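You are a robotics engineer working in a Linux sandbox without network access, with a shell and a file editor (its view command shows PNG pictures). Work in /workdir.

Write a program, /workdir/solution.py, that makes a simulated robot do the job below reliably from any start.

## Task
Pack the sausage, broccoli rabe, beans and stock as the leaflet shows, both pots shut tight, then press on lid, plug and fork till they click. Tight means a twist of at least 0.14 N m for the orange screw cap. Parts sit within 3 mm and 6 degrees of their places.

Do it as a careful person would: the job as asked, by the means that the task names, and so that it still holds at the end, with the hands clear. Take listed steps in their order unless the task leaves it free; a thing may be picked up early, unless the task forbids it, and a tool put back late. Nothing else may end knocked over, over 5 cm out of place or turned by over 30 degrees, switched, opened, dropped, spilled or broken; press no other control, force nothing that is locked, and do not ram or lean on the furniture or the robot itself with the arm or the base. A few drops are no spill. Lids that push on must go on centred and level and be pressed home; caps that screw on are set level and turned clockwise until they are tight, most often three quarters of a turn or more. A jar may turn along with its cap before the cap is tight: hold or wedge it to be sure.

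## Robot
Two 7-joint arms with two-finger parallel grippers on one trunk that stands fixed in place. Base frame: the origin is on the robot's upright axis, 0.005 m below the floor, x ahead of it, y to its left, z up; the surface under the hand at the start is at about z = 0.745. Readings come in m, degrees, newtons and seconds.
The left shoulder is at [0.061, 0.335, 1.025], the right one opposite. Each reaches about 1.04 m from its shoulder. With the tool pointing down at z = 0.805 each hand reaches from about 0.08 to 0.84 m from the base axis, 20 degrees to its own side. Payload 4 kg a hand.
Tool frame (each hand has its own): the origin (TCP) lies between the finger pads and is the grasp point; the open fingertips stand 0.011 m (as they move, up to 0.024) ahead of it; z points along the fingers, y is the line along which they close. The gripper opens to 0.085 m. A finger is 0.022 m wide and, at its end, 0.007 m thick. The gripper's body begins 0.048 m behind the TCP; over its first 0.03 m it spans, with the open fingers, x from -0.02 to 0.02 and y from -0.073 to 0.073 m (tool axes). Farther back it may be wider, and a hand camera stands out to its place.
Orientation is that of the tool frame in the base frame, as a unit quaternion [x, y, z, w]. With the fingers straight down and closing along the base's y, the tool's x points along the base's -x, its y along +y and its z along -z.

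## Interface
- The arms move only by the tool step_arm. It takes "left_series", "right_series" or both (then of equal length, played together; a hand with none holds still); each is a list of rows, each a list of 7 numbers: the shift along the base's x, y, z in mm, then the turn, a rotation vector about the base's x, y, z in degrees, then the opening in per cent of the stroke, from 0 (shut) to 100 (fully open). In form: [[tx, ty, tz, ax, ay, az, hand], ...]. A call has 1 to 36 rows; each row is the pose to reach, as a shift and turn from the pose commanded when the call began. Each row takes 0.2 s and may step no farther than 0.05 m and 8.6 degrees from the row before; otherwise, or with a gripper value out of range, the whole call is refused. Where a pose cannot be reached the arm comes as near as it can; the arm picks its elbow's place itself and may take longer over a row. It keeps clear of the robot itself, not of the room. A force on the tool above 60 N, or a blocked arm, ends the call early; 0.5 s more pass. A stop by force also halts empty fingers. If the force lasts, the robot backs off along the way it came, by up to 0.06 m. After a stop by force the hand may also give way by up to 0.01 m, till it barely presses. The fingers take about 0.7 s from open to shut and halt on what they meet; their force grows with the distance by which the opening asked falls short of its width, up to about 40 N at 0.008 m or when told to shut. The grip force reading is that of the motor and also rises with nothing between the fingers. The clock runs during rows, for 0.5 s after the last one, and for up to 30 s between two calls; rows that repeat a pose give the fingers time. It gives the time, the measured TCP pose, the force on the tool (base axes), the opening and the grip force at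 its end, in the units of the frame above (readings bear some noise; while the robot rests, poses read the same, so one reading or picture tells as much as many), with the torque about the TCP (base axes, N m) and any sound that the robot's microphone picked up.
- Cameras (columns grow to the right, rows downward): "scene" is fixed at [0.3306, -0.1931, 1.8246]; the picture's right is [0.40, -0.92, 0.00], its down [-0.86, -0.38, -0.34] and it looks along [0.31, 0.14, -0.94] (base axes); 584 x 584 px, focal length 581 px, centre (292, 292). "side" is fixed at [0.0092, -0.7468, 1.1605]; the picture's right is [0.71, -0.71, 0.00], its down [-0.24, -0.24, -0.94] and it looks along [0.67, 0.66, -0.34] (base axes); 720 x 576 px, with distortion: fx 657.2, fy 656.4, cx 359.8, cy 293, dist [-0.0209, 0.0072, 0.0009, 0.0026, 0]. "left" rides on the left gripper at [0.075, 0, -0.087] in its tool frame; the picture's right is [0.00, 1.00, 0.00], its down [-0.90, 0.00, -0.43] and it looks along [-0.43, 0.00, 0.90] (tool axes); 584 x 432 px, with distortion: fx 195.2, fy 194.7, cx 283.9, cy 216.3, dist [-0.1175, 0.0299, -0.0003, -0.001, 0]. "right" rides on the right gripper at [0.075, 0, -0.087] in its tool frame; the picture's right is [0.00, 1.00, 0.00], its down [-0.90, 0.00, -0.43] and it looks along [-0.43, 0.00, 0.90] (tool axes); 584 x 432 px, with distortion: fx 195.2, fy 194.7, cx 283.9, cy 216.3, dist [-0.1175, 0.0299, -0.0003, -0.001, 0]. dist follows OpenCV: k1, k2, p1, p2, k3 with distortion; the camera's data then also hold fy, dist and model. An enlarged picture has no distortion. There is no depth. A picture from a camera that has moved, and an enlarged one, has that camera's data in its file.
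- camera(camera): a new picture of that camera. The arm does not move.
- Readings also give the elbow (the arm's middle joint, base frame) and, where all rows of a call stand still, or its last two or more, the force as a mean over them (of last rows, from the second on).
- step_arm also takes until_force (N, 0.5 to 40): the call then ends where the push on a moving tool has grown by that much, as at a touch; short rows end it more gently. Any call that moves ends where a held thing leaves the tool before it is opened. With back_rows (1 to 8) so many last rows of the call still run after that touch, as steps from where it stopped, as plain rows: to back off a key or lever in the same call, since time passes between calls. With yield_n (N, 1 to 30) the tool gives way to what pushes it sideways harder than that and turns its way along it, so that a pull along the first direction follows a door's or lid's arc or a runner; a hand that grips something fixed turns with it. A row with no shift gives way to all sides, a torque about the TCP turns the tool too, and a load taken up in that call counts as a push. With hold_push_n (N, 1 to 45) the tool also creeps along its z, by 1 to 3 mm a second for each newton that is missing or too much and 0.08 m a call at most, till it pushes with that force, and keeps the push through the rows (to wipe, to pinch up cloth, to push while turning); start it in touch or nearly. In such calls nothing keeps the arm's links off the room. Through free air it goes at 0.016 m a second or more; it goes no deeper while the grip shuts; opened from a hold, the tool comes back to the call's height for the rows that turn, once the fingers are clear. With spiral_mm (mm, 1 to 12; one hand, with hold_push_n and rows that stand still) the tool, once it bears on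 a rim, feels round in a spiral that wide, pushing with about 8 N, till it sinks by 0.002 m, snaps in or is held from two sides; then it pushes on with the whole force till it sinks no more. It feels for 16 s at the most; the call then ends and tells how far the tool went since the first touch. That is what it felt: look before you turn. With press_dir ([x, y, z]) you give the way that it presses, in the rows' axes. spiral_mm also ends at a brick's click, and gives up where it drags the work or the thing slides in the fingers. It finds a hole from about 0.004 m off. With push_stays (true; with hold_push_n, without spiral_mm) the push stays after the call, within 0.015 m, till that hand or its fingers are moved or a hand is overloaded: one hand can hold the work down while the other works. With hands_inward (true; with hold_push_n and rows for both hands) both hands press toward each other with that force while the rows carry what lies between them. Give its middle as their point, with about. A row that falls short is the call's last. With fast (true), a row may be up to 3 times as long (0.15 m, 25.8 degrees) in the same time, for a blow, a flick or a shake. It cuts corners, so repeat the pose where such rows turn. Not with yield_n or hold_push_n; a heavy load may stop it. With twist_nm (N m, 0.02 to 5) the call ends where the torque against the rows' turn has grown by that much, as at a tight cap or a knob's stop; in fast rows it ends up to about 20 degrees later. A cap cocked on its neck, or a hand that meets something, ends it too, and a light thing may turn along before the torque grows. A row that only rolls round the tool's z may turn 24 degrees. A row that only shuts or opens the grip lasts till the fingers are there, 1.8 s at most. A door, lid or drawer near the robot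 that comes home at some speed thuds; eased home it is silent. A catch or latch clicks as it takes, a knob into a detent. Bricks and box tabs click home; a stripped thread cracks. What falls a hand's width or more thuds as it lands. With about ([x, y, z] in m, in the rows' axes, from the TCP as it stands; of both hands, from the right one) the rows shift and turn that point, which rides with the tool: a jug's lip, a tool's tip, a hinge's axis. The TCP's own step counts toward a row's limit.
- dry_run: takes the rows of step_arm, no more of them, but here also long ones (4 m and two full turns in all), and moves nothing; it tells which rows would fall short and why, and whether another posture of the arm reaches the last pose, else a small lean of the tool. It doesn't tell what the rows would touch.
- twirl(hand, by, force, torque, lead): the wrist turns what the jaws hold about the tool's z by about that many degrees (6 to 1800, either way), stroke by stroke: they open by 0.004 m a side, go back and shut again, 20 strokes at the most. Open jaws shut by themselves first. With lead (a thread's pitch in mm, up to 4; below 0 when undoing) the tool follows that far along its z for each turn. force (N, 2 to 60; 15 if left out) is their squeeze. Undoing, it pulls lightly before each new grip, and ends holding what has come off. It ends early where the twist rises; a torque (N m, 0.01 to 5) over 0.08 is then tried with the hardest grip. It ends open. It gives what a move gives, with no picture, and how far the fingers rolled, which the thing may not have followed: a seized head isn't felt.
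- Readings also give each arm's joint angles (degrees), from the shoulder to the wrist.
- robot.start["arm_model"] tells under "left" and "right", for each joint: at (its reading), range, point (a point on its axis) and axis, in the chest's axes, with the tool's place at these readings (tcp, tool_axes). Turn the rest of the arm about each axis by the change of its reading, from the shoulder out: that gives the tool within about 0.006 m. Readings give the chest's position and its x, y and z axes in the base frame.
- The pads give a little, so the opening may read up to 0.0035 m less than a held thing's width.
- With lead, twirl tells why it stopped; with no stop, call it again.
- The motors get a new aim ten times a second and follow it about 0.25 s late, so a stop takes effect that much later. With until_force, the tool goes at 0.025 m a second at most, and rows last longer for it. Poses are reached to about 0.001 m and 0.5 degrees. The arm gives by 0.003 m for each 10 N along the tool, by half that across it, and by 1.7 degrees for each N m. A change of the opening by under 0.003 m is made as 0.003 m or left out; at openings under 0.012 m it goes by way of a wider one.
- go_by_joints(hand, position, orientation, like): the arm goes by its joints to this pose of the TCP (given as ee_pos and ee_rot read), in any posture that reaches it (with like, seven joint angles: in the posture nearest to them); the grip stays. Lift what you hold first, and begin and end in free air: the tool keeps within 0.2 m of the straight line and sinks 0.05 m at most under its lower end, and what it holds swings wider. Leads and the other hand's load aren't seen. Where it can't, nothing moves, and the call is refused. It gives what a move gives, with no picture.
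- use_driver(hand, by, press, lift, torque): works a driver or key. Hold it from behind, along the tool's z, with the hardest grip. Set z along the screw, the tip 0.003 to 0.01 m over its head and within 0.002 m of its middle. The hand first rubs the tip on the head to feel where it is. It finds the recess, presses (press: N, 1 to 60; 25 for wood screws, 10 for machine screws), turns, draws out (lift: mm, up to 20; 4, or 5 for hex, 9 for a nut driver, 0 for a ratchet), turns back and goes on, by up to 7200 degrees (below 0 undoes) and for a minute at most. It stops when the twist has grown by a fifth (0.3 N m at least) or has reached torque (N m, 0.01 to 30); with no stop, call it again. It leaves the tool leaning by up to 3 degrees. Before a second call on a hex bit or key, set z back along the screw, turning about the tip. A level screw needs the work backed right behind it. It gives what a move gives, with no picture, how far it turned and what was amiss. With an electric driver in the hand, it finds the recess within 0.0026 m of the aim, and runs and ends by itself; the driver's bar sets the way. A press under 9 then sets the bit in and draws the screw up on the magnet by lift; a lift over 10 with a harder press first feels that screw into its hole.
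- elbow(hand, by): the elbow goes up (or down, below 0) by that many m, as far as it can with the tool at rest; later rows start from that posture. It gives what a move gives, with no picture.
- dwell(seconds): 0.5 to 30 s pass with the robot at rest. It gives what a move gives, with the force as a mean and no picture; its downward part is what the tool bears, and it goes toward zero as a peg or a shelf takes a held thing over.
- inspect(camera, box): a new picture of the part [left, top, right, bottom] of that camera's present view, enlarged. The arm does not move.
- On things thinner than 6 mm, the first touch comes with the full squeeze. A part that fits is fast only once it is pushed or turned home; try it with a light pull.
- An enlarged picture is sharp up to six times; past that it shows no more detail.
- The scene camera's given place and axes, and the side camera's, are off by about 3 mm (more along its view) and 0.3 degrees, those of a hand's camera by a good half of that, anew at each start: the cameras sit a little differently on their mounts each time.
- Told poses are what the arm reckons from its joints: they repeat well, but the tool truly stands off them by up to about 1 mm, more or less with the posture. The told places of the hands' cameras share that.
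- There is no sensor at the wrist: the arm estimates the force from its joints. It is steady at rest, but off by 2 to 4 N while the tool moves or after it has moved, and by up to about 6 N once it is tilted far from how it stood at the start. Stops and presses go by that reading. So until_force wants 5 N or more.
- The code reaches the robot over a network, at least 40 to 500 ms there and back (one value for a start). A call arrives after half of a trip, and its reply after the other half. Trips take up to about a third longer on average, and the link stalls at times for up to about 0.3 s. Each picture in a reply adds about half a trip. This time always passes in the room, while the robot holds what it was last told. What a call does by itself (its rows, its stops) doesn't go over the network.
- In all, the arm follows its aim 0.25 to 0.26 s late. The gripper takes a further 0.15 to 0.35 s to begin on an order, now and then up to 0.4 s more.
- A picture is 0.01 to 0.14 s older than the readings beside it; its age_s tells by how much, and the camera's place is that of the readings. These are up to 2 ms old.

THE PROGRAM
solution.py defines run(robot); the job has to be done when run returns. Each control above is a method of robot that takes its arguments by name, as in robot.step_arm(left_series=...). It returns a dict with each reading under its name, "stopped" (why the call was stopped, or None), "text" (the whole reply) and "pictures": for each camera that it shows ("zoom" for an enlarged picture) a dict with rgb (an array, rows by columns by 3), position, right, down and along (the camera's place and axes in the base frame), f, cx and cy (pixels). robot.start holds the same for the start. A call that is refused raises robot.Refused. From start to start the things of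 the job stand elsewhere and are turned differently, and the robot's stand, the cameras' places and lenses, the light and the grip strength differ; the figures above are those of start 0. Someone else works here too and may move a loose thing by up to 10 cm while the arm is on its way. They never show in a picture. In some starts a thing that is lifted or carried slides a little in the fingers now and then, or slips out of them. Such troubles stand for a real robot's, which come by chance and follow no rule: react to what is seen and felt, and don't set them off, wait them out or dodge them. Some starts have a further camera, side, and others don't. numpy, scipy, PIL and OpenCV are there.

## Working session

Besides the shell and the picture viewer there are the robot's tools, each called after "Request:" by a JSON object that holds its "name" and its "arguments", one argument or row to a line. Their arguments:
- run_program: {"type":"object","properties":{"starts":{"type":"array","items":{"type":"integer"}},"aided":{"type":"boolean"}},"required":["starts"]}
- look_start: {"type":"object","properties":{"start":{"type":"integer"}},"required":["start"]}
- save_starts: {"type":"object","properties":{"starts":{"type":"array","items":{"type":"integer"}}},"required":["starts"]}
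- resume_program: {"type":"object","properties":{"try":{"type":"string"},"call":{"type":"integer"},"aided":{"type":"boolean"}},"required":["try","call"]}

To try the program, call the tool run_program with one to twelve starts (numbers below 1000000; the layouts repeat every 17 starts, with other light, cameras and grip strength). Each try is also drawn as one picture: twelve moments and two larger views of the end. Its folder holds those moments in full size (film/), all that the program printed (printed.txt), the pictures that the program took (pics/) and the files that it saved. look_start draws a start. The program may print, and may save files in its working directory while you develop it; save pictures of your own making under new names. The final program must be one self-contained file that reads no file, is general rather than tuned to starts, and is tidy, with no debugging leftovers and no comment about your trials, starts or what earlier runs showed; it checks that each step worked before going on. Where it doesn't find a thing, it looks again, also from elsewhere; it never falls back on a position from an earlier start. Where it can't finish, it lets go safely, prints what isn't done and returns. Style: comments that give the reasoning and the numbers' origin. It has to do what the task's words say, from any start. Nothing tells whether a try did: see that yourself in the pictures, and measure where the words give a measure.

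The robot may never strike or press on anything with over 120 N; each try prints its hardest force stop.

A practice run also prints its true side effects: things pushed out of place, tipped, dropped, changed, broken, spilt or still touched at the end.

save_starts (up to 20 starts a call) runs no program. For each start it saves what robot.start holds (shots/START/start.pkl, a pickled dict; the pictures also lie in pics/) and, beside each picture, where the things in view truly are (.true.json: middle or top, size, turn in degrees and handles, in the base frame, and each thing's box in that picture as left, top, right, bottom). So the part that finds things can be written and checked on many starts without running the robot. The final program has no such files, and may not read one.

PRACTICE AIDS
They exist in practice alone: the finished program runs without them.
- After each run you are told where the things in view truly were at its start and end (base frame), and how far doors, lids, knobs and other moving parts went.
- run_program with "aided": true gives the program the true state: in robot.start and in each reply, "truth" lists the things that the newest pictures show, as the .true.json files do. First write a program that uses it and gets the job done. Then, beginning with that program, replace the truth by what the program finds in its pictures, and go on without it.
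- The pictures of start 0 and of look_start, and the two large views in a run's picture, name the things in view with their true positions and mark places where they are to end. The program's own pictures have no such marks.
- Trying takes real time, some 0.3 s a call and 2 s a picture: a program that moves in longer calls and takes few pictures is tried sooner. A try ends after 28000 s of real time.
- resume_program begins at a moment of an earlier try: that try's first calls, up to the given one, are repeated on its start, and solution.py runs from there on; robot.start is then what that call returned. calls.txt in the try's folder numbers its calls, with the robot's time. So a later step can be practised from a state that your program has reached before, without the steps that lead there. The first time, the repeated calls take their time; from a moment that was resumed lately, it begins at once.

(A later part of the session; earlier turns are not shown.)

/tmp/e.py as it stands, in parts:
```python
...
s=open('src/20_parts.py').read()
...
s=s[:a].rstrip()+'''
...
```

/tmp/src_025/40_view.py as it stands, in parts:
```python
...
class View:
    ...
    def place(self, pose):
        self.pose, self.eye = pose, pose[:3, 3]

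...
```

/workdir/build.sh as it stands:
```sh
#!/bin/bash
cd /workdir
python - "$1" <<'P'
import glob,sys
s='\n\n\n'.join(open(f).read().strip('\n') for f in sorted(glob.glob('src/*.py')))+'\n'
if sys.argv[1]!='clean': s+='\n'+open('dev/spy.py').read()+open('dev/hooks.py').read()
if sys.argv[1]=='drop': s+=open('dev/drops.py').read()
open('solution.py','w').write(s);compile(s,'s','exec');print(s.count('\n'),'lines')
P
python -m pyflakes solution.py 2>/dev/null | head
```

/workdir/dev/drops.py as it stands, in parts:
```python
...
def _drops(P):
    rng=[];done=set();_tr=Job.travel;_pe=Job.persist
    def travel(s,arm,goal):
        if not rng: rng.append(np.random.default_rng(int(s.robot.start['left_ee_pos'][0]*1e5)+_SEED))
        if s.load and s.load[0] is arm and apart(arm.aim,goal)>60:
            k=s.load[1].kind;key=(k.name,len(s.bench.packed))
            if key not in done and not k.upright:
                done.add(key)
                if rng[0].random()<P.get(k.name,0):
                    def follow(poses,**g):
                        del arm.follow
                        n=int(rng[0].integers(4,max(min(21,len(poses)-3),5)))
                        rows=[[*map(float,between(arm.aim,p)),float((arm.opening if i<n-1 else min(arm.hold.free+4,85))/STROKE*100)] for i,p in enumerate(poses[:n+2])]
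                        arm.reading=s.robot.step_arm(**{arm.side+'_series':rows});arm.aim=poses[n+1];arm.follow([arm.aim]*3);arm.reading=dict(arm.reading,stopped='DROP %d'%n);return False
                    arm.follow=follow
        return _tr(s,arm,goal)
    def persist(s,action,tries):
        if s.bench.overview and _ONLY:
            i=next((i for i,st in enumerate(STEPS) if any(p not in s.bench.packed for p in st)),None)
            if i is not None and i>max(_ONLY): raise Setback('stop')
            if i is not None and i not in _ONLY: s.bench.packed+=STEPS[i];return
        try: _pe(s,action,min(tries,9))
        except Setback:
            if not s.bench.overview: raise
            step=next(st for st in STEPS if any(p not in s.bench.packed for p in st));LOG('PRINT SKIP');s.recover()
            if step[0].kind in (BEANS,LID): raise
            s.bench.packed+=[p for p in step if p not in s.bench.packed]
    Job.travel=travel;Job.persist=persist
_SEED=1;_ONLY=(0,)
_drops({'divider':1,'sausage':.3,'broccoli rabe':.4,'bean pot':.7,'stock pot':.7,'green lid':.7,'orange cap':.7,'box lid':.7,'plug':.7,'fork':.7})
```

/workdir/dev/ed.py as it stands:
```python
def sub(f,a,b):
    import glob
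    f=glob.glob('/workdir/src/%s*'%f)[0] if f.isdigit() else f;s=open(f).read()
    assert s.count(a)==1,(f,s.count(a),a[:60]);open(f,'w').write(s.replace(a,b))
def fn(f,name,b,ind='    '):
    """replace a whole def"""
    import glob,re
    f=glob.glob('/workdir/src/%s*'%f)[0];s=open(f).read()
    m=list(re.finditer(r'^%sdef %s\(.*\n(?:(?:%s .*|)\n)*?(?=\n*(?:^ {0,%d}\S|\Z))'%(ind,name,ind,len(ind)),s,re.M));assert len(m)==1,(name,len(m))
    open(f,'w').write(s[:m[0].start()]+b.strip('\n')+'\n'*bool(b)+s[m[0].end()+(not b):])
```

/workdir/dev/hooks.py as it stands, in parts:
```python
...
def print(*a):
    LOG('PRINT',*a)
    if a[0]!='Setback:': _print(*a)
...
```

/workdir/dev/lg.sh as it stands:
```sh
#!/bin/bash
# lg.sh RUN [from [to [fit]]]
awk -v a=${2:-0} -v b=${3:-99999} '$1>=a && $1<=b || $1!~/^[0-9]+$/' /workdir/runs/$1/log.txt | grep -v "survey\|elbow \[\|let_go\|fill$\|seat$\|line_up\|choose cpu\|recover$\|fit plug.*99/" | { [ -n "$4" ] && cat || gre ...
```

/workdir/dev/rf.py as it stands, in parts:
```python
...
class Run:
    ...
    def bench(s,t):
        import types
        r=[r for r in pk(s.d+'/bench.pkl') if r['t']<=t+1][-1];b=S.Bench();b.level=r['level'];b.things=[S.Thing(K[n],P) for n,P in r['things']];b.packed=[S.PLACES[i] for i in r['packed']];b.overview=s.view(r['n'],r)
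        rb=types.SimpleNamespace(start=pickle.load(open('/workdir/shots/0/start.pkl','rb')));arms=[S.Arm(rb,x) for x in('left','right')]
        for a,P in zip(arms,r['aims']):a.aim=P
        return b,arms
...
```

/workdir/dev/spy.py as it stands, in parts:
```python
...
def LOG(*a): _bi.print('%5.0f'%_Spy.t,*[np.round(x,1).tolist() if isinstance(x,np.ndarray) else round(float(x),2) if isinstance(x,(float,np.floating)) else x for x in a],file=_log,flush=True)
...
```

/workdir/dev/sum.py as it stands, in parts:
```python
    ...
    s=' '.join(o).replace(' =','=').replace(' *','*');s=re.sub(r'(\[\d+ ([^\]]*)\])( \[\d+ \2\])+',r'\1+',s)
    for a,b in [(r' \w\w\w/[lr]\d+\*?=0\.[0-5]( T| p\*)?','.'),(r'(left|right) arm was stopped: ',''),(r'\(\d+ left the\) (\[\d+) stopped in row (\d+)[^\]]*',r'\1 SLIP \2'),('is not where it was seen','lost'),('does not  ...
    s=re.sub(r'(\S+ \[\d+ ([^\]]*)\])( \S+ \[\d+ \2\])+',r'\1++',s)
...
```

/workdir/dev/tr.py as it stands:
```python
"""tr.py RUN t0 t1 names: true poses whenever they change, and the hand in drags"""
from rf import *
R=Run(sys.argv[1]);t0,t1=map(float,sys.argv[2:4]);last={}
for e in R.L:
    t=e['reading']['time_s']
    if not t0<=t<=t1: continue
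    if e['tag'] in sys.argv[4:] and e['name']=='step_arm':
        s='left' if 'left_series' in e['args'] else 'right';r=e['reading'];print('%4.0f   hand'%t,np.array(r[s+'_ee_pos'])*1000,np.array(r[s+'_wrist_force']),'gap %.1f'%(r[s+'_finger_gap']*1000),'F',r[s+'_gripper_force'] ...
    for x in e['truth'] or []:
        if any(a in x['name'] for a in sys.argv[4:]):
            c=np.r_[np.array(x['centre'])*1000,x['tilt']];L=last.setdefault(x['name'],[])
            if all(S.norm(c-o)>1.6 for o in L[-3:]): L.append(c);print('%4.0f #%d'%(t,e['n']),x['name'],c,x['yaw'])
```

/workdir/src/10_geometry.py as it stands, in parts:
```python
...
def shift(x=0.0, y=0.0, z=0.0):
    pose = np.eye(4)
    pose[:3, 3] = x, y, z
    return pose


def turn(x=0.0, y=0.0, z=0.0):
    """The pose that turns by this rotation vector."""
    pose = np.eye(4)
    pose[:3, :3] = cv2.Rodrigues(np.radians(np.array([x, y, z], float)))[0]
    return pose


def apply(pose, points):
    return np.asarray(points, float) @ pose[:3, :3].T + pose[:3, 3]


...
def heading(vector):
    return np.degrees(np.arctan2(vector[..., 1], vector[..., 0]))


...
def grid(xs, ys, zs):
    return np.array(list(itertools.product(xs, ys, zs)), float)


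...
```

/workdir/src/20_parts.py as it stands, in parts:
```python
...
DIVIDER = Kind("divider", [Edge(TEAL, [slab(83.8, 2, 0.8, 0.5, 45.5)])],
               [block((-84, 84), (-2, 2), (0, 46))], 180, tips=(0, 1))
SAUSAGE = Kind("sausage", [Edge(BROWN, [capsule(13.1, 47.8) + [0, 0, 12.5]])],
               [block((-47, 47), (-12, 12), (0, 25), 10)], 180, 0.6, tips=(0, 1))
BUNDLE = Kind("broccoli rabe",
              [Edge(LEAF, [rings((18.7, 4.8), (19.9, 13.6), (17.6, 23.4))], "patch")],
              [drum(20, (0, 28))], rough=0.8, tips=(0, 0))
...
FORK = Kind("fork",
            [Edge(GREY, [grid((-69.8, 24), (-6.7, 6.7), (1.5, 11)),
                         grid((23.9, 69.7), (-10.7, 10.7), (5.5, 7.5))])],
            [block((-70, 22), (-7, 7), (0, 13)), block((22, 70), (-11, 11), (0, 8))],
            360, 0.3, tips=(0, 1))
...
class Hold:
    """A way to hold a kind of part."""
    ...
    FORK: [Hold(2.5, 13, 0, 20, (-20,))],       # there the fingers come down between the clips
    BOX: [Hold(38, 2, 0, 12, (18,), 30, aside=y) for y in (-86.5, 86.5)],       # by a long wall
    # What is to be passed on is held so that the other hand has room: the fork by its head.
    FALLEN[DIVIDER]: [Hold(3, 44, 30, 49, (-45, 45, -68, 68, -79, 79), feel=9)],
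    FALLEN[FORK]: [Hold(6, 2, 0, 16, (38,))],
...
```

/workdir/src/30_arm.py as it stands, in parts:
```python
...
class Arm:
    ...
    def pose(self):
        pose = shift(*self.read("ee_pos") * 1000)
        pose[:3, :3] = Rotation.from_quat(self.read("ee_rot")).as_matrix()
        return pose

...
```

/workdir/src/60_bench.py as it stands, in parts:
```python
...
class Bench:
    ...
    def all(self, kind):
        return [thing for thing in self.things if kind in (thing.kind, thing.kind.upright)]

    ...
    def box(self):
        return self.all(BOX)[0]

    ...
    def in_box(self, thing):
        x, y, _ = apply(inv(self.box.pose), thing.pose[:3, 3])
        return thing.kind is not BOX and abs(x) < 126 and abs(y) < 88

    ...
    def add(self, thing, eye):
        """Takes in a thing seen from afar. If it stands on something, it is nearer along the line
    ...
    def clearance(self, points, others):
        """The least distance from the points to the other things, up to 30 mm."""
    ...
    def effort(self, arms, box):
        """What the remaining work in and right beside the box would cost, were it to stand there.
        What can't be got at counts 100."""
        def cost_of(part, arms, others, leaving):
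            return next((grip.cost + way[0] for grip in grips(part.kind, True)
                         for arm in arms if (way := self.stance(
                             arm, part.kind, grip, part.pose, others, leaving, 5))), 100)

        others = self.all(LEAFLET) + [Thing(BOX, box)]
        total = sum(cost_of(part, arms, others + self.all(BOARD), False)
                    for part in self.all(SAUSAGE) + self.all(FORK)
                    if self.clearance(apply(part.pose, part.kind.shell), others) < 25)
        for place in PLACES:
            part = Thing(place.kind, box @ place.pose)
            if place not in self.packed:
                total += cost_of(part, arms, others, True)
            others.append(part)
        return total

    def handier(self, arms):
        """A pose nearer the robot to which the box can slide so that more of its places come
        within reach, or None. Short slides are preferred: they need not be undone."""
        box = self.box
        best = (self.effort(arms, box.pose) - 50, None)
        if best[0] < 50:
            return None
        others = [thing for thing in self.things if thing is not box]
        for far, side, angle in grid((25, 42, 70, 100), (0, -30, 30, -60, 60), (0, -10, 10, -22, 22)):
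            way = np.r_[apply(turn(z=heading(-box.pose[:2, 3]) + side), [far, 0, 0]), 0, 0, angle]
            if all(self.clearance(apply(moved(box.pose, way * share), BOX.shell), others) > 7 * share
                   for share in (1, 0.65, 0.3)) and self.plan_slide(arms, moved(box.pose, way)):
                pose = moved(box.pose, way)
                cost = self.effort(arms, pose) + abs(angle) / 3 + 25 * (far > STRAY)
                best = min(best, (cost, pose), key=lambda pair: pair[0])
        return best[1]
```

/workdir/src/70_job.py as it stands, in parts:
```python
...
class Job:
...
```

```bash
cd /workdir && ./build.sh drop
```

```text
2432 lines
```

Request:
{"name": "run_program", "arguments": {
  "starts": [0,3,4,5,6,7,13,14],
  "aided": true
}}

```text
start 0: the program ran to its end; ended at 233 s after 131 calls; force stops 0; side effects: none; picture: runs/029_start0/film.png
truly, at the start (base frame, m): supper box middle [0.692, -0.08, 0.773], turned -100.0 degrees; divider middle [0.549, 0.041, 0.773], turned -12.0 degrees; divider middle [0.588, 0.033, 0.773], turned -12.0 degrees; browned sausage middle [0.505, -0.4, 0.758], turned 122.0 degrees; broccoli rabe bundle middle [0.789, -0.318, 0.763], turned -110.0 degrees; browned sausage middle [0.48, -0.261, 0.758], turned -158.0 degrees; broccoli rabe bundle middle [0.576, -0.307, 0.771], turned -67.0 degrees; browned sausage middle [0.76, -0.256, 0.77], turned 173.0 degrees; broccoli rabe bundle middle [0.764, -0.436, 0.764], turned 152.0 degrees; white bean pot middle [0.534, -0.101, 0.763], turned -109.0 degrees; chicken stock pot middle [0.49, -0.181, 0.767], turned -43.0 degrees; green pot lid middle [0.497, -0.307, 0.753], turned -100.0 degrees; orange screw cap middle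 [0.45, -0.377, 0.753], turned -98.0 degrees; box lid middle [0.778, 0.177, 0.762], turned -10.0 degrees; vent plug middle [0.489, 0.036, 0.755], turned -122.0 degrees; travel fork middle [0.555, 0.33, 0.752], turned -86.0 degrees
truly, at the end (base frame, m): supper box middle [0.692, -0.08, 0.773], turned -100.0 degrees; divider middle [0.684, -0.133, 0.772], turned -100.0 degrees; divider middle [0.612, 0.023, 0.768], turned -11.0 degrees; browned sausage middle [0.505, -0.4, 0.758], turned 122.0 degrees; broccoli rabe bundle middle [0.789, -0.318, 0.763], turned -110.0 degrees; browned sausage middle [0.48, -0.261, 0.758], turned -158.0 degrees; broccoli rabe bundle middle [0.576, -0.307, 0.771], turned -67.0 degrees; browned sausage middle [0.76, -0.256, 0.77], turned 173.0 degrees; broccoli rabe bundle middle [0.764, -0.436, 0.764], turned 152.0 degrees; white bean pot middle [0.534, -0.101, 0.763], turned -109.0 degrees; chicken stock pot middle [0.49, -0.181, 0.767], turned -43.0 degrees; green pot lid middle [0.497, -0.307, 0.753], turned -100.0 degrees; orange screw cap middle [0.45, -0.377, 0.753], turned -98.0 degrees; box lid middle [0.778, 0.177, 0.762], turned -10.0 degrees; vent plug middle [0.489, 0.036, 0.755], turned -122.0 degrees; travel fork middle [0.555, 0.33, 0.752], turned -86.0 degrees
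Not done: sausage, sausage, sausage, broccoli rabe, broccoli rabe, broccoli rabe, bean pot, stock pot, green lid, orange cap, box lid, plug, fork

start 3: the program ran to its end; ended at 408 s after 214 calls; force stops 0; side effects: none; picture: runs/029_start3/film.png
truly, at the start (base frame, m): supper box middle [0.607, 0.002, 0.773], turned -94.0 degrees; divider middle [0.419, 0.044, 0.773], turned -9.0 degrees; divider middle [0.459, 0.038, 0.773], turned -9.0 degrees; browned sausage middle [0.405, -0.342, 0.758], turned 127.0 degrees; broccoli rabe bundle middle [0.406, -0.199, 0.763], turned 54.0 degrees; browned sausage middle [0.545, -0.193, 0.77], turned 150.0 degrees; broccoli rabe bundle middle [0.707, -0.29, 0.759], turned -146.0 degrees; browned sausage middle [0.627, -0.255, 0.77], turned -90.0 degrees; broccoli rabe bundle middle [0.485, -0.291, 0.771], turned -90.0 degrees; white bean pot middle [0.35, -0.102, 0.763], turned 7.0 degrees; chicken stock pot middle [0.458, -0.101, 0.767], turned 158.0 degrees; green pot lid middle [0.361, -0.183, 0.753], turned -110.0 degrees; orange screw cap middle [0.391, -0.382, 0.753], turned -115.0 degrees; box lid middle [0.557, 0.281, 0.762], turned 89.0 degrees; vent plug middle [0.38, 0.38, 0.755], turned 131.0 degrees; travel fork middle [0.387, 0.281, 0.752], turned 80.0 degrees
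truly, at the end (base frame, m): supper box middle [0.608, 0.002, 0.773], turned -94.0 degrees; divider middle [0.61, 0.017, 0.772], turned -94.0 degrees; divider middle [0.603, -0.051, 0.772], turned -94.0 degrees; browned sausage middle [0.405, -0.342, 0.758], turned 127.0 degrees; broccoli rabe bundle middle [0.406, -0.199, 0.763], turned 54.0 degrees; browned sausage middle [0.545, -0.193, 0.77], turned 150.0 degrees; broccoli rabe bundle middle [0.707, -0.29, 0.759], turned -146.0 degrees; browned sausage middle [0.627, -0.255, 0.77], turned -90.0 degrees; broccoli rabe bundle middle [0.485, -0.291, 0.771], turned -90.0 degrees; white bean pot middle [0.35, -0.102, 0.763], turned 7.0 degrees; chicken stock pot middle [0.458, -0.101, 0.767], turned 158.0 degrees; green pot lid middle [0.361, -0.183, 0.753], turned -110.0 degrees; orange screw cap middle [0.391, -0.382, 0.753], turned -115.0 degrees; box lid middle [0.557, 0.281, 0.762], turned 89.0 degrees; vent plug middle [0.38, 0.38, 0.755], turned 131.0 degrees; travel fork middle [0.387, 0.281, 0.752], turned 80.0 degrees
Not done: sausage, sausage, sausage, broccoli rabe, broccoli rabe, broccoli rabe, bean pot, stock pot, green lid, orange cap, box lid, plug, fork

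start 4: the program ran to its end; ended at 521 s after 244 calls; force stops 0; side effects: none; picture: runs/029_start4/film.png
truly, at the start (base frame, m): supper box middle [0.741, 0.306, 0.77], turned 104.0 degrees; divider middle [0.503, 0.309, 0.77], turned 9.0 degrees; divider middle [0.543, 0.315, 0.77], turned 9.0 degrees; browned sausage middle [0.667, 0.077, 0.766], turned 162.0 degrees; broccoli rabe bundle middle [0.943, -0.012, 0.756], turned 117.0 degrees; browned sausage middle [0.54, 0.004, 0.754], turned 79.0 degrees; broccoli rabe bundle middle [0.877, -0.041, 0.768], turned 26.0 degrees; browned sausage middle [0.775, 0.164, 0.754], turned -161.0 degrees; broccoli rabe bundle middle [0.629, -0.017, 0.756], turned -84.0 degrees; white bean pot middle [0.62, 0.174, 0.76], turned 39.0 degrees; chicken stock pot middle [0.575, -0.132, 0.764], turned -92.0 degrees; green pot lid middle [0.65, -0.106, 0.749], turned 108.0 degrees; orange screw cap middle [0.539, 0.176, 0.749], turned 45.0 degrees; box lid middle [0.62, 0.592, 0.759], turned 105.0 degrees; vent plug middle [0.396, 0.574, 0.751], turned 136.0 degrees; travel fork middle [0.443, 0.505, 0.748], turned 15.0 degrees
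truly, at the end (base frame, m): supper box middle [0.741, 0.306, 0.77], turned 104.0 degrees; divider middle [0.745, 0.292, 0.769], turned -77.0 degrees; divider middle [0.729, 0.358, 0.769], turned 104.0 degrees; browned sausage middle [0.735, 0.078, 0.766], turned 164.0 degrees; broccoli rabe bundle middle [0.943, -0.012, 0.756], turned 117.0 degrees; browned sausage middle [0.54, 0.004, 0.754], turned 79.0 degrees; broccoli rabe bundle middle [0.877, -0.041, 0.768], turned 26.0 degrees; browned sausage middle [0.775, 0.164, 0.754], turned -161.0 degrees; broccoli rabe bundle middle [0.629, -0.017, 0.756], turned -84.0 degrees; white bean pot middle [0.62, 0.174, 0.76], turned 39.0 degrees; chicken stock pot middle [0.575, -0.132, 0.764], turned -92.0 degrees; green pot lid middle [0.65, -0.106, 0.749], turned 108.0 degrees; orange screw cap middle [0.539, 0.176, 0.749], turned 45.0 degrees; box lid middle [0.62, 0.592, 0.759], turned 105.0 degrees; vent plug middle [0.396, 0.574, 0.751], turned 136.0 degrees; travel fork middle [0.443, 0.505, 0.748], turned 15.0 degrees
Not done: sausage, sausage, sausage, broccoli rabe, broccoli rabe, broccoli rabe, bean pot, stock pot, green lid, orange cap, box lid, plug, fork

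start 5: the program ran to its end; ended at 846 s after 357 calls; force stops 0; side effects: none; picture: runs/029_start5/film.png
truly, at the start (base frame, m): supper box middle [0.711, 0.108, 0.759], turned -82.0 degrees; divider middle [0.536, 0.086, 0.759], turned -6.0 degrees; divider middle [0.576, 0.081, 0.759], turned -6.0 degrees; browned sausage middle [0.744, -0.259, 0.756], turned 141.0 degrees; broccoli rabe bundle middle [0.493, -0.12, 0.745], turned 143.0 degrees; browned sausage middle [0.913, -0.228, 0.75], turned 154.0 degrees; broccoli rabe bundle middle [0.566, -0.333, 0.745], turned -104.0 degrees; browned sausage middle [0.759, -0.121, 0.756], turned 111.0 degrees; broccoli rabe bundle middle [0.612, -0.173, 0.745], turned 100.0 degrees; white bean pot middle [0.455, 0.134, 0.749], turned -96.0 degrees; chicken stock pot middle [0.545, -0.256, 0.753], turned -2.0 degrees; green pot lid middle [0.608, -0.102, 0.739], turned -180.0 degrees; orange screw cap middle [0.645, -0.245, 0.739], turned 106.0 degrees; box lid middle [0.639, 0.397, 0.748], turned 180.0 degrees; vent plug middle [0.409, 0.387, 0.741], turned 59.0 degrees; travel fork middle [0.466, 0.352, 0.738], turned -87.0 degrees
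truly, at the end (base frame, m): supper box middle [0.716, 0.109, 0.759], turned -83.0 degrees; divider middle [0.723, 0.056, 0.758], turned -83.0 degrees; divider middle [0.594, 0.06, 0.736], turned -5.0 degrees; browned sausage middle [0.744, -0.259, 0.756], turned 141.0 degrees; broccoli rabe bundle middle [0.493, -0.12, 0.745], turned 143.0 degrees; browned sausage middle [0.913, -0.228, 0.75], turned 154.0 degrees; broccoli rabe bundle middle [0.566, -0.333, 0.745], turned -104.0 degrees; browned sausage middle [0.759, -0.121, 0.756], turned 111.0 degrees; broccoli rabe bundle middle [0.612, -0.173, 0.745], turned 100.0 degrees; white bean pot middle [0.455, 0.134, 0.749], turned -96.0 degrees; chicken stock pot middle [0.545, -0.256, 0.753], turned -2.0 degrees; green pot lid middle [0.608, -0.102, 0.739], turned -180.0 degrees; orange screw cap middle [0.645, -0.245, 0.739], turned 106.0 degrees; box lid middle [0.639, 0.397, 0.748], turned 180.0 degrees; vent plug middle [0.409, 0.387, 0.741], turned 59.0 degrees; travel fork middle [0.466, 0.352, 0.738], turned -87.0 degrees
Not done: sausage, sausage, sausage, broccoli rabe, broccoli rabe, broccoli rabe, bean pot, stock pot, green lid, orange cap, box lid, plug, fork

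start 6: the program ran to its end; ended at 396 s after 215 calls; force stops 0; side effects: none; picture: runs/029_start6/film.png
truly, at the start (base frame, m): supper box middle [0.573, 0.218, 0.77], turned -70.0 degrees; divider middle [0.37, 0.197, 0.77], turned 15.0 degrees; divider middle [0.408, 0.207, 0.77], turned 15.0 degrees; browned sausage middle [0.518, -0.197, 0.754], turned 125.0 degrees; broccoli rabe bundle middle [0.488, -0.121, 0.756], turned 151.0 degrees; browned sausage middle [0.58, -0.108, 0.766], turned -118.0 degrees; broccoli rabe bundle middle [0.388, -0.079, 0.756], turned 11.0 degrees; browned sausage middle [0.766, -0.066, 0.754], turned -103.0 degrees; broccoli rabe bundle middle [0.615, -0.195, 0.768], turned 19.0 degrees; white bean pot middle [0.448, 0.076, 0.76], turned 174.0 degrees; chicken stock pot middle [0.386, 0.003, 0.764], turned -76.0 degrees; green pot lid middle [0.375, -0.161, 0.749], turned 60.0 degrees; orange screw cap middle [0.476, -0.22, 0.749], turned -78.0 degrees; box lid middle [0.45, 0.481, 0.759], turned 18.0 degrees; vent plug middle [0.286, 0.243, 0.751], turned 115.0 degrees; travel fork middle [0.272, 0.409, 0.748], turned 105.0 degrees
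truly, at the end (base frame, m): supper box middle [0.574, 0.218, 0.77], turned -70.0 degrees; divider middle [0.57, 0.233, 0.769], turned 109.0 degrees; divider middle [0.592, 0.168, 0.769], turned 109.0 degrees; browned sausage middle [0.518, -0.197, 0.754], turned 125.0 degrees; broccoli rabe bundle middle [0.488, -0.121, 0.756], turned 151.0 degrees; browned sausage middle [0.58, -0.108, 0.766], turned -118.0 degrees; broccoli rabe bundle middle [0.388, -0.079, 0.756], turned 11.0 degrees; browned sausage middle [0.766, -0.066, 0.754], turned -103.0 degrees; broccoli rabe bundle middle [0.615, -0.195, 0.768], turned 19.0 degrees; white bean pot middle [0.448, 0.076, 0.76], turned 174.0 degrees; chicken stock pot middle [0.386, 0.003, 0.764], turned -76.0 degrees; green pot lid middle [0.375, -0.161, 0.749], turned 60.0 degrees; orange screw cap middle [0.476, -0.22, 0.749], turned -78.0 degrees; box lid middle [0.45, 0.481, 0.759], turned 18.0 degrees; vent plug middle [0.286, 0.243, 0.751], turned 115.0 degrees; travel fork middle [0.272, 0.409, 0.748], turned 105.0 degrees
Not done: sausage, sausage, sausage, broccoli rabe, broccoli rabe, broccoli rabe, bean pot, stock pot, green lid, orange cap, box lid, plug, fork

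start 7: the program ran to its end; ended at 365 s after 198 calls; force stops 0; side effects: none; picture: runs/029_start7/film.png
truly, at the start (base frame, m): supper box middle [0.664, 0.083, 0.768], turned -96.0 degrees; divider middle [0.471, 0.076, 0.768], turned 9.0 degrees; divider middle [0.511, 0.082, 0.768], turned 9.0 degrees; browned sausage middle [0.552, -0.162, 0.765], turned 79.0 degrees; broccoli rabe bundle middle [0.657, -0.23, 0.766], turned 72.0 degrees; browned sausage middle [0.64, -0.13, 0.765], turned -163.0 degrees; broccoli rabe bundle middle [0.367, -0.281, 0.754], turned 30.0 degrees; browned sausage middle [0.723, -0.223, 0.765], turned 82.0 degrees; broccoli rabe bundle middle [0.789, -0.261, 0.754], turned 177.0 degrees; white bean pot middle [0.472, -0.07, 0.758], turned 2.0 degrees; chicken stock pot middle [0.391, -0.157, 0.762], turned -109.0 degrees; green pot lid middle [0.472, -0.162, 0.748], turned -96.0 degrees; orange screw cap middle [0.393, -0.324, 0.748], turned -138.0 degrees; box lid middle [0.658, 0.323, 0.757], turned -6.0 degrees; vent plug middle [0.404, 0.013, 0.75], turned 159.0 degrees; travel fork middle [0.566, 0.466, 0.747], turned 1.0 degrees
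truly, at the end (base frame, m): supper box middle [0.666, 0.081, 0.768], turned -95.0 degrees; divider middle [0.661, 0.028, 0.767], turned 84.0 degrees; divider middle [0.667, 0.096, 0.767], turned -95.0 degrees; browned sausage middle [0.552, -0.162, 0.765], turned 79.0 degrees; broccoli rabe bundle middle [0.657, -0.23, 0.766], turned 72.0 degrees; browned sausage middle [0.64, -0.13, 0.765], turned -163.0 degrees; broccoli rabe bundle middle [0.367, -0.281, 0.754], turned 30.0 degrees; browned sausage middle [0.723, -0.223, 0.765], turned 82.0 degrees; broccoli rabe bundle middle [0.789, -0.261, 0.754], turned 177.0 degrees; white bean pot middle [0.472, -0.07, 0.758], turned 2.0 degrees; chicken stock pot middle [0.391, -0.157, 0.762], turned -109.0 degrees; green pot lid middle [0.472, -0.162, 0.748], turned -96.0 degrees; orange screw cap middle [0.393, -0.324, 0.748], turned -138.0 degrees; box lid middle [0.658, 0.323, 0.757], turned -6.0 degrees; vent plug middle [0.404, 0.013, 0.75], turned 159.0 degrees; travel fork middle [0.566, 0.466, 0.747], turned 1.0 degrees
Not done: sausage, sausage, sausage, broccoli rabe, broccoli rabe, broccoli rabe, bean pot, stock pot, green lid, orange cap, box lid, plug, fork

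start 13: the program ran to its end; ended at 517 s after 240 calls; force stops 0; side effects: none; picture: runs/029_start13/film.png
truly, at the start (base frame, m): supper box middle [0.725, 0.134, 0.76], turned -79.0 degrees; divider middle [0.538, 0.122, 0.76], turned 13.0 degrees; divider middle [0.577, 0.131, 0.76], turned 13.0 degrees; browned sausage middle [0.643, -0.294, 0.751], turned 29.0 degrees; broccoli rabe bundle middle [0.547, -0.314, 0.746], turned -139.0 degrees; browned sausage middle [0.807, -0.281, 0.751], turned 113.0 degrees; broccoli rabe bundle middle [0.81, -0.192, 0.758], turned 102.0 degrees; browned sausage middle [0.622, -0.093, 0.754], turned -142.0 degrees; broccoli rabe bundle middle [0.898, -0.124, 0.746], turned -57.0 degrees; white bean pot middle [0.502, -0.012, 0.75], turned 51.0 degrees; chicken stock pot middle [0.525, -0.101, 0.754], turned 72.0 degrees; green pot lid middle [0.553, -0.196, 0.739], turned -161.0 degrees; orange screw cap middle [0.584, -0.005, 0.739], turned 14.0 degrees; box lid middle [0.637, 0.356, 0.749], turned 11.0 degrees; vent plug middle [0.454, 0.418, 0.742], turned 30.0 degrees; travel fork middle [0.553, 0.499, 0.738], turned -157.0 degrees
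truly, at the end (base frame, m): supper box middle [0.725, 0.134, 0.76], turned -79.0 degrees; divider middle [0.722, 0.149, 0.759], turned 101.0 degrees; divider middle [0.735, 0.082, 0.759], turned -79.0 degrees; browned sausage middle [0.643, -0.294, 0.751], turned 29.0 degrees; broccoli rabe bundle middle [0.547, -0.314, 0.746], turned -139.0 degrees; browned sausage middle [0.807, -0.281, 0.751], turned 113.0 degrees; broccoli rabe bundle middle [0.81, -0.192, 0.758], turned 102.0 degrees; browned sausage middle [0.622, -0.093, 0.754], turned -142.0 degrees; broccoli rabe bundle middle [0.898, -0.124, 0.746], turned -57.0 degrees; white bean pot middle [0.502, -0.012, 0.75], turned 51.0 degrees; chicken stock pot middle [0.525, -0.101, 0.754], turned 72.0 degrees; green pot lid middle [0.553, -0.196, 0.739], turned -161.0 degrees; orange screw cap middle [0.584, -0.005, 0.739], turned 14.0 degrees; box lid middle [0.637, 0.356, 0.749], turned 11.0 degrees; vent plug middle [0.454, 0.418, 0.742], turned 30.0 degrees; travel fork middle [0.553, 0.499, 0.738], turned -157.0 degrees
Not done: sausage, sausage, sausage, broccoli rabe, broccoli rabe, broccoli rabe, bean pot, stock pot, green lid, orange cap, box lid, plug, fork

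start 14: the program ran to its end; ended at 451 s after 222 calls; force stops 0; side effects: none; picture: runs/029_start14/film.png
truly, at the start (base frame, m): supper box middle [0.741, -0.133, 0.767], turned -115.0 degrees; divider middle [0.563, -0.035, 0.767], turned -13.0 degrees; divider middle [0.602, -0.044, 0.767], turned -13.0 degrees; browned sausage middle [0.784, -0.409, 0.76], turned -14.0 degrees; broccoli rabe bundle middle [0.517, -0.426, 0.753], turned -146.0 degrees; browned sausage middle [0.515, -0.332, 0.752], turned 124.0 degrees; broccoli rabe bundle middle [0.413, -0.46, 0.753], turned 112.0 degrees; browned sausage middle [0.669, -0.49, 0.764], turned 18.0 degrees; broccoli rabe bundle middle [0.792, -0.539, 0.753], turned -44.0 degrees; white bean pot middle [0.544, -0.208, 0.757], turned -17.0 degrees; chicken stock pot middle [0.489, -0.137, 0.761], turned 166.0 degrees; green pot lid middle [0.496, -0.379, 0.747], turned -103.0 degrees; orange screw cap middle [0.413, -0.414, 0.747], turned -57.0 degrees; box lid middle [0.783, 0.149, 0.756], turned -10.0 degrees; vent plug middle [0.516, -0.014, 0.749], turned -17.0 degrees; travel fork middle [0.626, 0.277, 0.746], turned -118.0 degrees
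truly, at the end (base frame, m): supper box middle [0.74, -0.134, 0.767], turned -115.0 degrees; divider middle [0.748, -0.121, 0.766], turned -115.0 degrees; divider middle [0.717, -0.181, 0.766], turned 65.0 degrees; browned sausage middle [0.784, -0.409, 0.76], turned -14.0 degrees; broccoli rabe bundle middle [0.517, -0.426, 0.753], turned -146.0 degrees; browned sausage middle [0.515, -0.332, 0.752], turned 124.0 degrees; broccoli rabe bundle middle [0.413, -0.46, 0.753], turned 112.0 degrees; browned sausage middle [0.669, -0.49, 0.764], turned 18.0 degrees; broccoli rabe bundle middle [0.792, -0.539, 0.753], turned -44.0 degrees; white bean pot middle [0.544, -0.208, 0.757], turned -17.0 degrees; chicken stock pot middle [0.489, -0.137, 0.761], turned 166.0 degrees; green pot lid middle [0.496, -0.379, 0.747], turned -103.0 degrees; orange screw cap middle [0.413, -0.414, 0.747], turned -57.0 degrees; box lid middle [0.783, 0.149, 0.756], turned -10.0 degrees; vent plug middle [0.516, -0.014, 0.749], turned -16.0 degrees; travel fork middle [0.626, 0.277, 0.746], turned -118.0 degrees
Not done: sausage, sausage, sausage, broccoli rabe, broccoli rabe, broccoli rabe, bean pot, stock pot, green lid, orange cap, box lid, plug, fork
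```

```bash
cd /workdir/dev && sed -i "s/('broccoli rabe','bro')/(' sau bro sau bro sau bro bea sto gre ora box plu for',''),('broccoli rabe','bro')/" sum.py && python sum.py 029
```

```text
0 (L0) div/r3 [117 DROP 6] k E:div(z1 e1 t18/18). DRAG [214 fingertips can't get on top of div]++ [224 SKIP] NOTDONE [224 JUDGE 16 div]
3 (L3) div/r1 [110 DROP 11] k E:DIV(z14 e2 t90/90) DIV/l9 HAND=0.1 div/l2 [261 DROP 12] k E:DIV(z-1 e1 t90/90) DRAG E:DIV(z-0 e2 t90/90) DIV/l16 HAND=0.2 NOTDONE [408 JUDGE 16 divid[-0.2, 0.9, -0.0] y0 t180 divid[0.6, -1.2, -0.0] y0 t180]
4 (L4) div/l3 [121 DROP 6] k E:DIV(z-2 e2 t98/90) DIV/r12 HAND=0.0 div/l3 [272 DROP 9] k E:DIV(z-1 e1 t90/90) DRAG E:DIV(z-1 e2 t90/90) DIV/l29 (357 left the) [369 jaws missed div] E:DIV(z-1 e2 t97/90) DRAG E:DIV(z-1 e1 t97/90) DIV/l28 HAND=0.0 NOTDONE [520 JUDGE 16 divid[0.8, -0.7, -0.0] y0 t180]
5 (L5) div/l3 [138 DROP 8] k E:DIV(z12 e2 t117/66) DIV/r16 [215 jaws missed div] E:DIV(z11 e2 t111/72). DRAG E:DIV(z11 e2 t111/71) DIV/r16 [393 jaws missed div] E:DIV(z11 e2 t115/64) DRAG E:DIV(z10 e1 t110/68) DIV/r17 HAND [494 SLIP 3] k E:DIV(z10 e1 t115/65) DRAG E:DIV(z12 e2 t107/73) DIV/r18 HAND [606 SLIP 3] k E:DIV(z9 e2 t115/67) DRAG E:DIV(z4 e2 t99/83) DIV/r17 HAND (724 reach) (727 reach) [727 right arm falls short] > DIV/r17 HAND (805 reach) (807 reach) [807 right arm falls short] [807 SKIP] > NOTDONE [845 JUDGE 16 div]
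6 (L6) div/l1 [100 DROP 6] k E:DIV(z-1 e0 t90/90). DRAG E:DIV(z1 e1 t97/90) DIV/l17 HAND [257 DROP 7] k E:DIV(z32 e2 t96/95) DIV/r6 HAND=0.2 NOTDONE [396 JUDGE 16]
7 (L7) div/l2 [109 DROP 4] k E:DIV(z16 e1 t89/90) E:div(z4 e1 t6/6) DIV/r11 HAND=0.1 div/l2 [254 DROP 17] k E:DIV(z30 e2 t94/93) DIV/l8 HAND=0.1 NOTDONE [365 JUDGE 16]
13 (L13) div/l3 [124 DROP 5] k E:DIV(z2 e1 t99/97). DRAG E:DIV(z0 e3 t90/97) DIV/l32 > DIV/l11 HAND [356 DROP 10] k E:DIV(z31 e1 t93/88) DIV/r14 HAND=0.1 NOTDONE [516 JUDGE 16]
14 (L14) div/r3 ? E:div(z4 e0 t0/0) div/r3 [138 DROP 16] k E:DIV(z14 e2 t89/90) DIV/r15 HAND=0.0 div/r5 [280 DROP 7] k E:DIV(z-0 e1 t90/90) DRAG E:DIV(z0 e2 t93/90) DIV/l10 HAND=0.1 NOTDONE [450 JUDGE 16 divid[-0.3, 1.6, -0.0] y0 t180 divid[-0.3, -0.6, -0.0] y0 t180]
```

```bash
cd /workdir/dev && ./lg.sh 029_start5 175 216;  ./lg.sh 029_start5 460 496; grep -h "reach" ../runs/029_start5/log.txt | head -2 | cut -c1-420; ./lg.sh 029_start5 685 723; python tr.py 029_start5 480 497 pick hand_over; python tr.py 029_start4 350 362 pick
```

```text
 203 lower -> True [0.1 0.2 -0.8 -0.1 0.1 -0.1] F [-0.5 -2.0 0.1] gap 67.8
 209 lower -> False [0.5 -0.2 4.7 0 0.3 0] F [-1.5 -2.4 2.3] gap 51.2
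 215 PRINT Setback: the jaws missed the divider
 484 lower -> True [0.3 0.7 0.3 -0.1 -0.3 -0.1] F [-1.3 -2.6 1.0] gap 67.8
 490 lower -> True [0.1 0 2.3 0.3 -0.1 0.2] F [-2.2 -1.5 3.5] gap 51.2
 493 pick -> gap 43.5 F 29.9 cost 16.65 [29.9 607.9 751.7 38.6 -24.7 57.3] drop 145.81
 493 hand_over
 494 #216 step_arm ['stopped in row 3 (right hand): the held thing left the tool']
 494 PRINT Setback: the right arm was stopped: stopped in row 3 (right hand): the held thing left the tool; the commanded pose is now the me
   62    #20 elbow ['right hand out of reach, approached as far as the arm can: row 1']
  120    #58 elbow ['left hand out of reach, approached as far as the arm can: row 1']
 707 lower -> True [1.0 0.4 0.4 -0.1 0.3 0.5] F [-1.5 -2.4 0] gap 68.5
 713 lower -> False [0.8 -0.2 4.4 -0.2 0.2 0.4] F [-1.4 -1.9 1.3] gap 51.2
 716 pick -> gap 46.1 F 30.2 cost 16.61 [29.7 606.0 754.3 37.8 -25.1 56.4] drop 145.81
 716 hand_over
 481   hand [586.9 -27.1 821.2] [-1.3 -1.8 -0.7] gap 67.8 F 0.0 
 484   hand [587.  -26.3 765.3] [-1.3 -2.6  1. ] gap 67.8 F 0.1 
 487   hand [587.2 -26.4 764.9] [-2.1 -2.5  0.3] gap 50.9 F 0.1 
 490   hand [587.1 -27.  754. ] [-2.2 -1.5  3.5] gap 51.2 F 0.4 
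 492   hand [587.1 -26.9 755. ] [-3.2 -2.7  5.3] gap 43.5 F 30.0 
 493   hand [587.1 -26.9 755. ] [-3.4 -2.8  5.3] gap 43.5 F 29.9 
 494   hand [587.  -26.6 792.4] [-0.8 -1.4 -1.2] gap 30.1 F 0.0 stop
 352   hand [578.1 401.3 776.1] [ 0.8 -0.7  1.5] gap 51.2 F 0.0 
 355   hand [576.4 405.2 764.8] [ 0.5 -0.7  1.4] gap 51.2 F 0.3 stop
 357   hand [577.3 406.2 768.2] [ 1.  -0.5  0.1] gap 30.4 F 0.0 stop
 358   hand [577.3 406.2 768.2] [ 1.  -0.5 -0.1] gap 49.2 F 0.1 
 360   hand [577.4 406.2 768.3] [ 1.  -0.6 -0.1] gap 29.1 F 0.1 
```

```bash
cd /workdir/dev && grep -h "step_arm.*reach" ../runs/029_start5/log.txt | head -2 | cut -c1-420; python - <<'E'
from rf import *
R=Run('029_start5')
for e in R.L:
    r=e['reading']
    if 714<r['time_s']<729: print(r['time_s'],e['name'],r['right_ee_pos'],r['right_joint angles'])
for run in('029_start3','029_start14','029_start7'):
  for e in Run(run).L:
    r=e['reading']
    if e['tag']=='hand_over' and e['name']=='inspect': print(np.array(r['left_joint angles']),np.array(r['right_joint angles']))
E
```

```text
  724    #312 step_arm ["right hand out of reach, approached as far as the arm can: row 11 (row 11: the arm would meet the robot's body; short by 0.005 m and 3.0 degrees)"]
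  727    #314 step_arm ["right hand out of reach, approached as far as the arm can: row 1 (row 1: the arm would meet the robot's body; short by 0.005 m and 3.0 degrees)"]
714.7 step_arm [0.5856, -0.0288, 0.7549] [0.4, 60.0, -14.2, 90.8, -61.1, 37.6, 132.0]
715.7 step_arm [0.5856, -0.0288, 0.7549] [0.4, 60.0, -14.2, 90.8, -61.1, 37.6, 132.0]
721.5 step_arm [0.487, 0.0592, 0.8763] [48.5, 32.8, 11.2, 123.2, -156.7, 23.2, 131.4]
724.5 step_arm [0.4333, 0.0921, 0.8965] [95.4, 43.9, 50.3, 131.8, -175.3, 35.0, 90.3]
725.7 elbow [0.4334, 0.0921, 0.8966] [95.4, 43.9, 50.3, 131.8, -175.3, 35.0, 90.3]
726.9 step_arm [0.4335, 0.092, 0.8965] [95.4, 43.9, 50.3, 131.8, -175.3, 35.0, 90.3]
728.1 step_arm [0.4334, 0.092, 0.8965] [95.4, 43.9, 50.3, 131.8, -175.3, 35.0, 90.3]
728.1 inspect [0.4334, 0.092, 0.8965] [95.4, 43.9, 50.3, 131.8, -175.3, 35.0, 90.3]
[  6.2  32.8 -11.1 113.1 -56.9  50.2  32.6] [ 18.4  26.4  15.  109.7 -62.9  61.   35.8]
[   1.5   24.2  -25.4  135.4 -104.6   26.1   73.1] [ 17.9  23.9  13.6 114.2 -63.6  59.   37.5]
[ 19.3  26.8 -23.5 124.3   4.8 -20.7 -53.7] [-14.2  38.5 -17.4 103.7 -55.5  42.7  40.8]
[ 16.6  47.  -13.5  81.1 -45.8  42.3   7.4] [  5.5  30.3  20.1 103.7 -55.8  72.7  43.3]
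[-16.5  31.3 -16.9 104.  -45.7  57.2  31.2] [ 19.   33.  -10.8 113.8 -75.7  35.   38.3]
[ -6.6  29.2 -11.2 125.8 -79.3  40.9  63.1] [ 22.8  32.1  10.4 102.  -67.6  56.8  30.9]
```

```bash
cd /workdir/dev && cat > /tmp/e8.py <<'E'
import sys;sys.path.insert(0,'/workdir/dev')
from ed import *
sub('20',"(-45, 45, -68, 68, -79, 79), feel=9)","(-45, 45, -65, 65, -77, 77), 20, feel=9)")
sub('20',"Hold(38, 2, 0, 12, (18,), 30, aside=y) for y in (-86.5, 86.5)],       # by a long wall","Hold(38, 2, 0, 12, (18, -70, 90), 30, aside=y) for y in (-86.5, 86.5)],  # by a wall")
sub('60',"""for part in self.all(SAUSAGE) + self.all(FORK)
                    if self.clearance(apply(part.pose, part.kind.shell), others) < 25)""","""for part in self.all(DIVIDER) + self.all(SAUSAGE) + self.all(FORK)
                    if not self.in_box(part)
                    and self.clearance(apply(part.pose, part.kind.shell), others) < 25)""")
sub('60',"""        for far, side, angle in grid((25, 42, 70, 100), (0, -30, 30, -60, 60), (0, -10, 10, -22, 22)):
""","""        for far, side, angle in grid((25, 42, 70, 100), (0, -30, 30, -60, 60, -135, 135, 180),
                                     (0, -10, 10, -22, 22)):
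""")
sub('/workdir/dev/drops.py','''    Job.travel=travel;''','''    _lu=Job.line_up
    def line_up(s,stance,place):
        P=_lu(s,stance,place)
        if place.kind is BUNDLE and place not in done:
            done.add(place)
            if rng[0].random()<_OFF:
                LOG('PRINT OFF');P=shift(*apply(turn(z=heading(s.bench.box.pose[:3,1])+rng[0].choice([0,180])+rng[0].uniform(-30,30)),[4,0,0]))@P
        return P
    Job.line_up=line_up;Job.travel=travel;''')
sub('/workdir/dev/drops.py','_SEED=1;_ONLY=(0,)','_SEED=2;_ONLY=(0,1,2);_OFF=.35')
sub('/workdir/dev/drops.py',"'divider':1,'sausage':.3,'broccoli rabe':.4","'divider':0,'sausage':.4,'broccoli rabe':.6")
sub('/workdir/dev/drops.py',"min(tries,9)","min(tries,12)")
E
python /tmp/e8.py; cd ..; ./build.sh drop
```

```text
2442 lines
```

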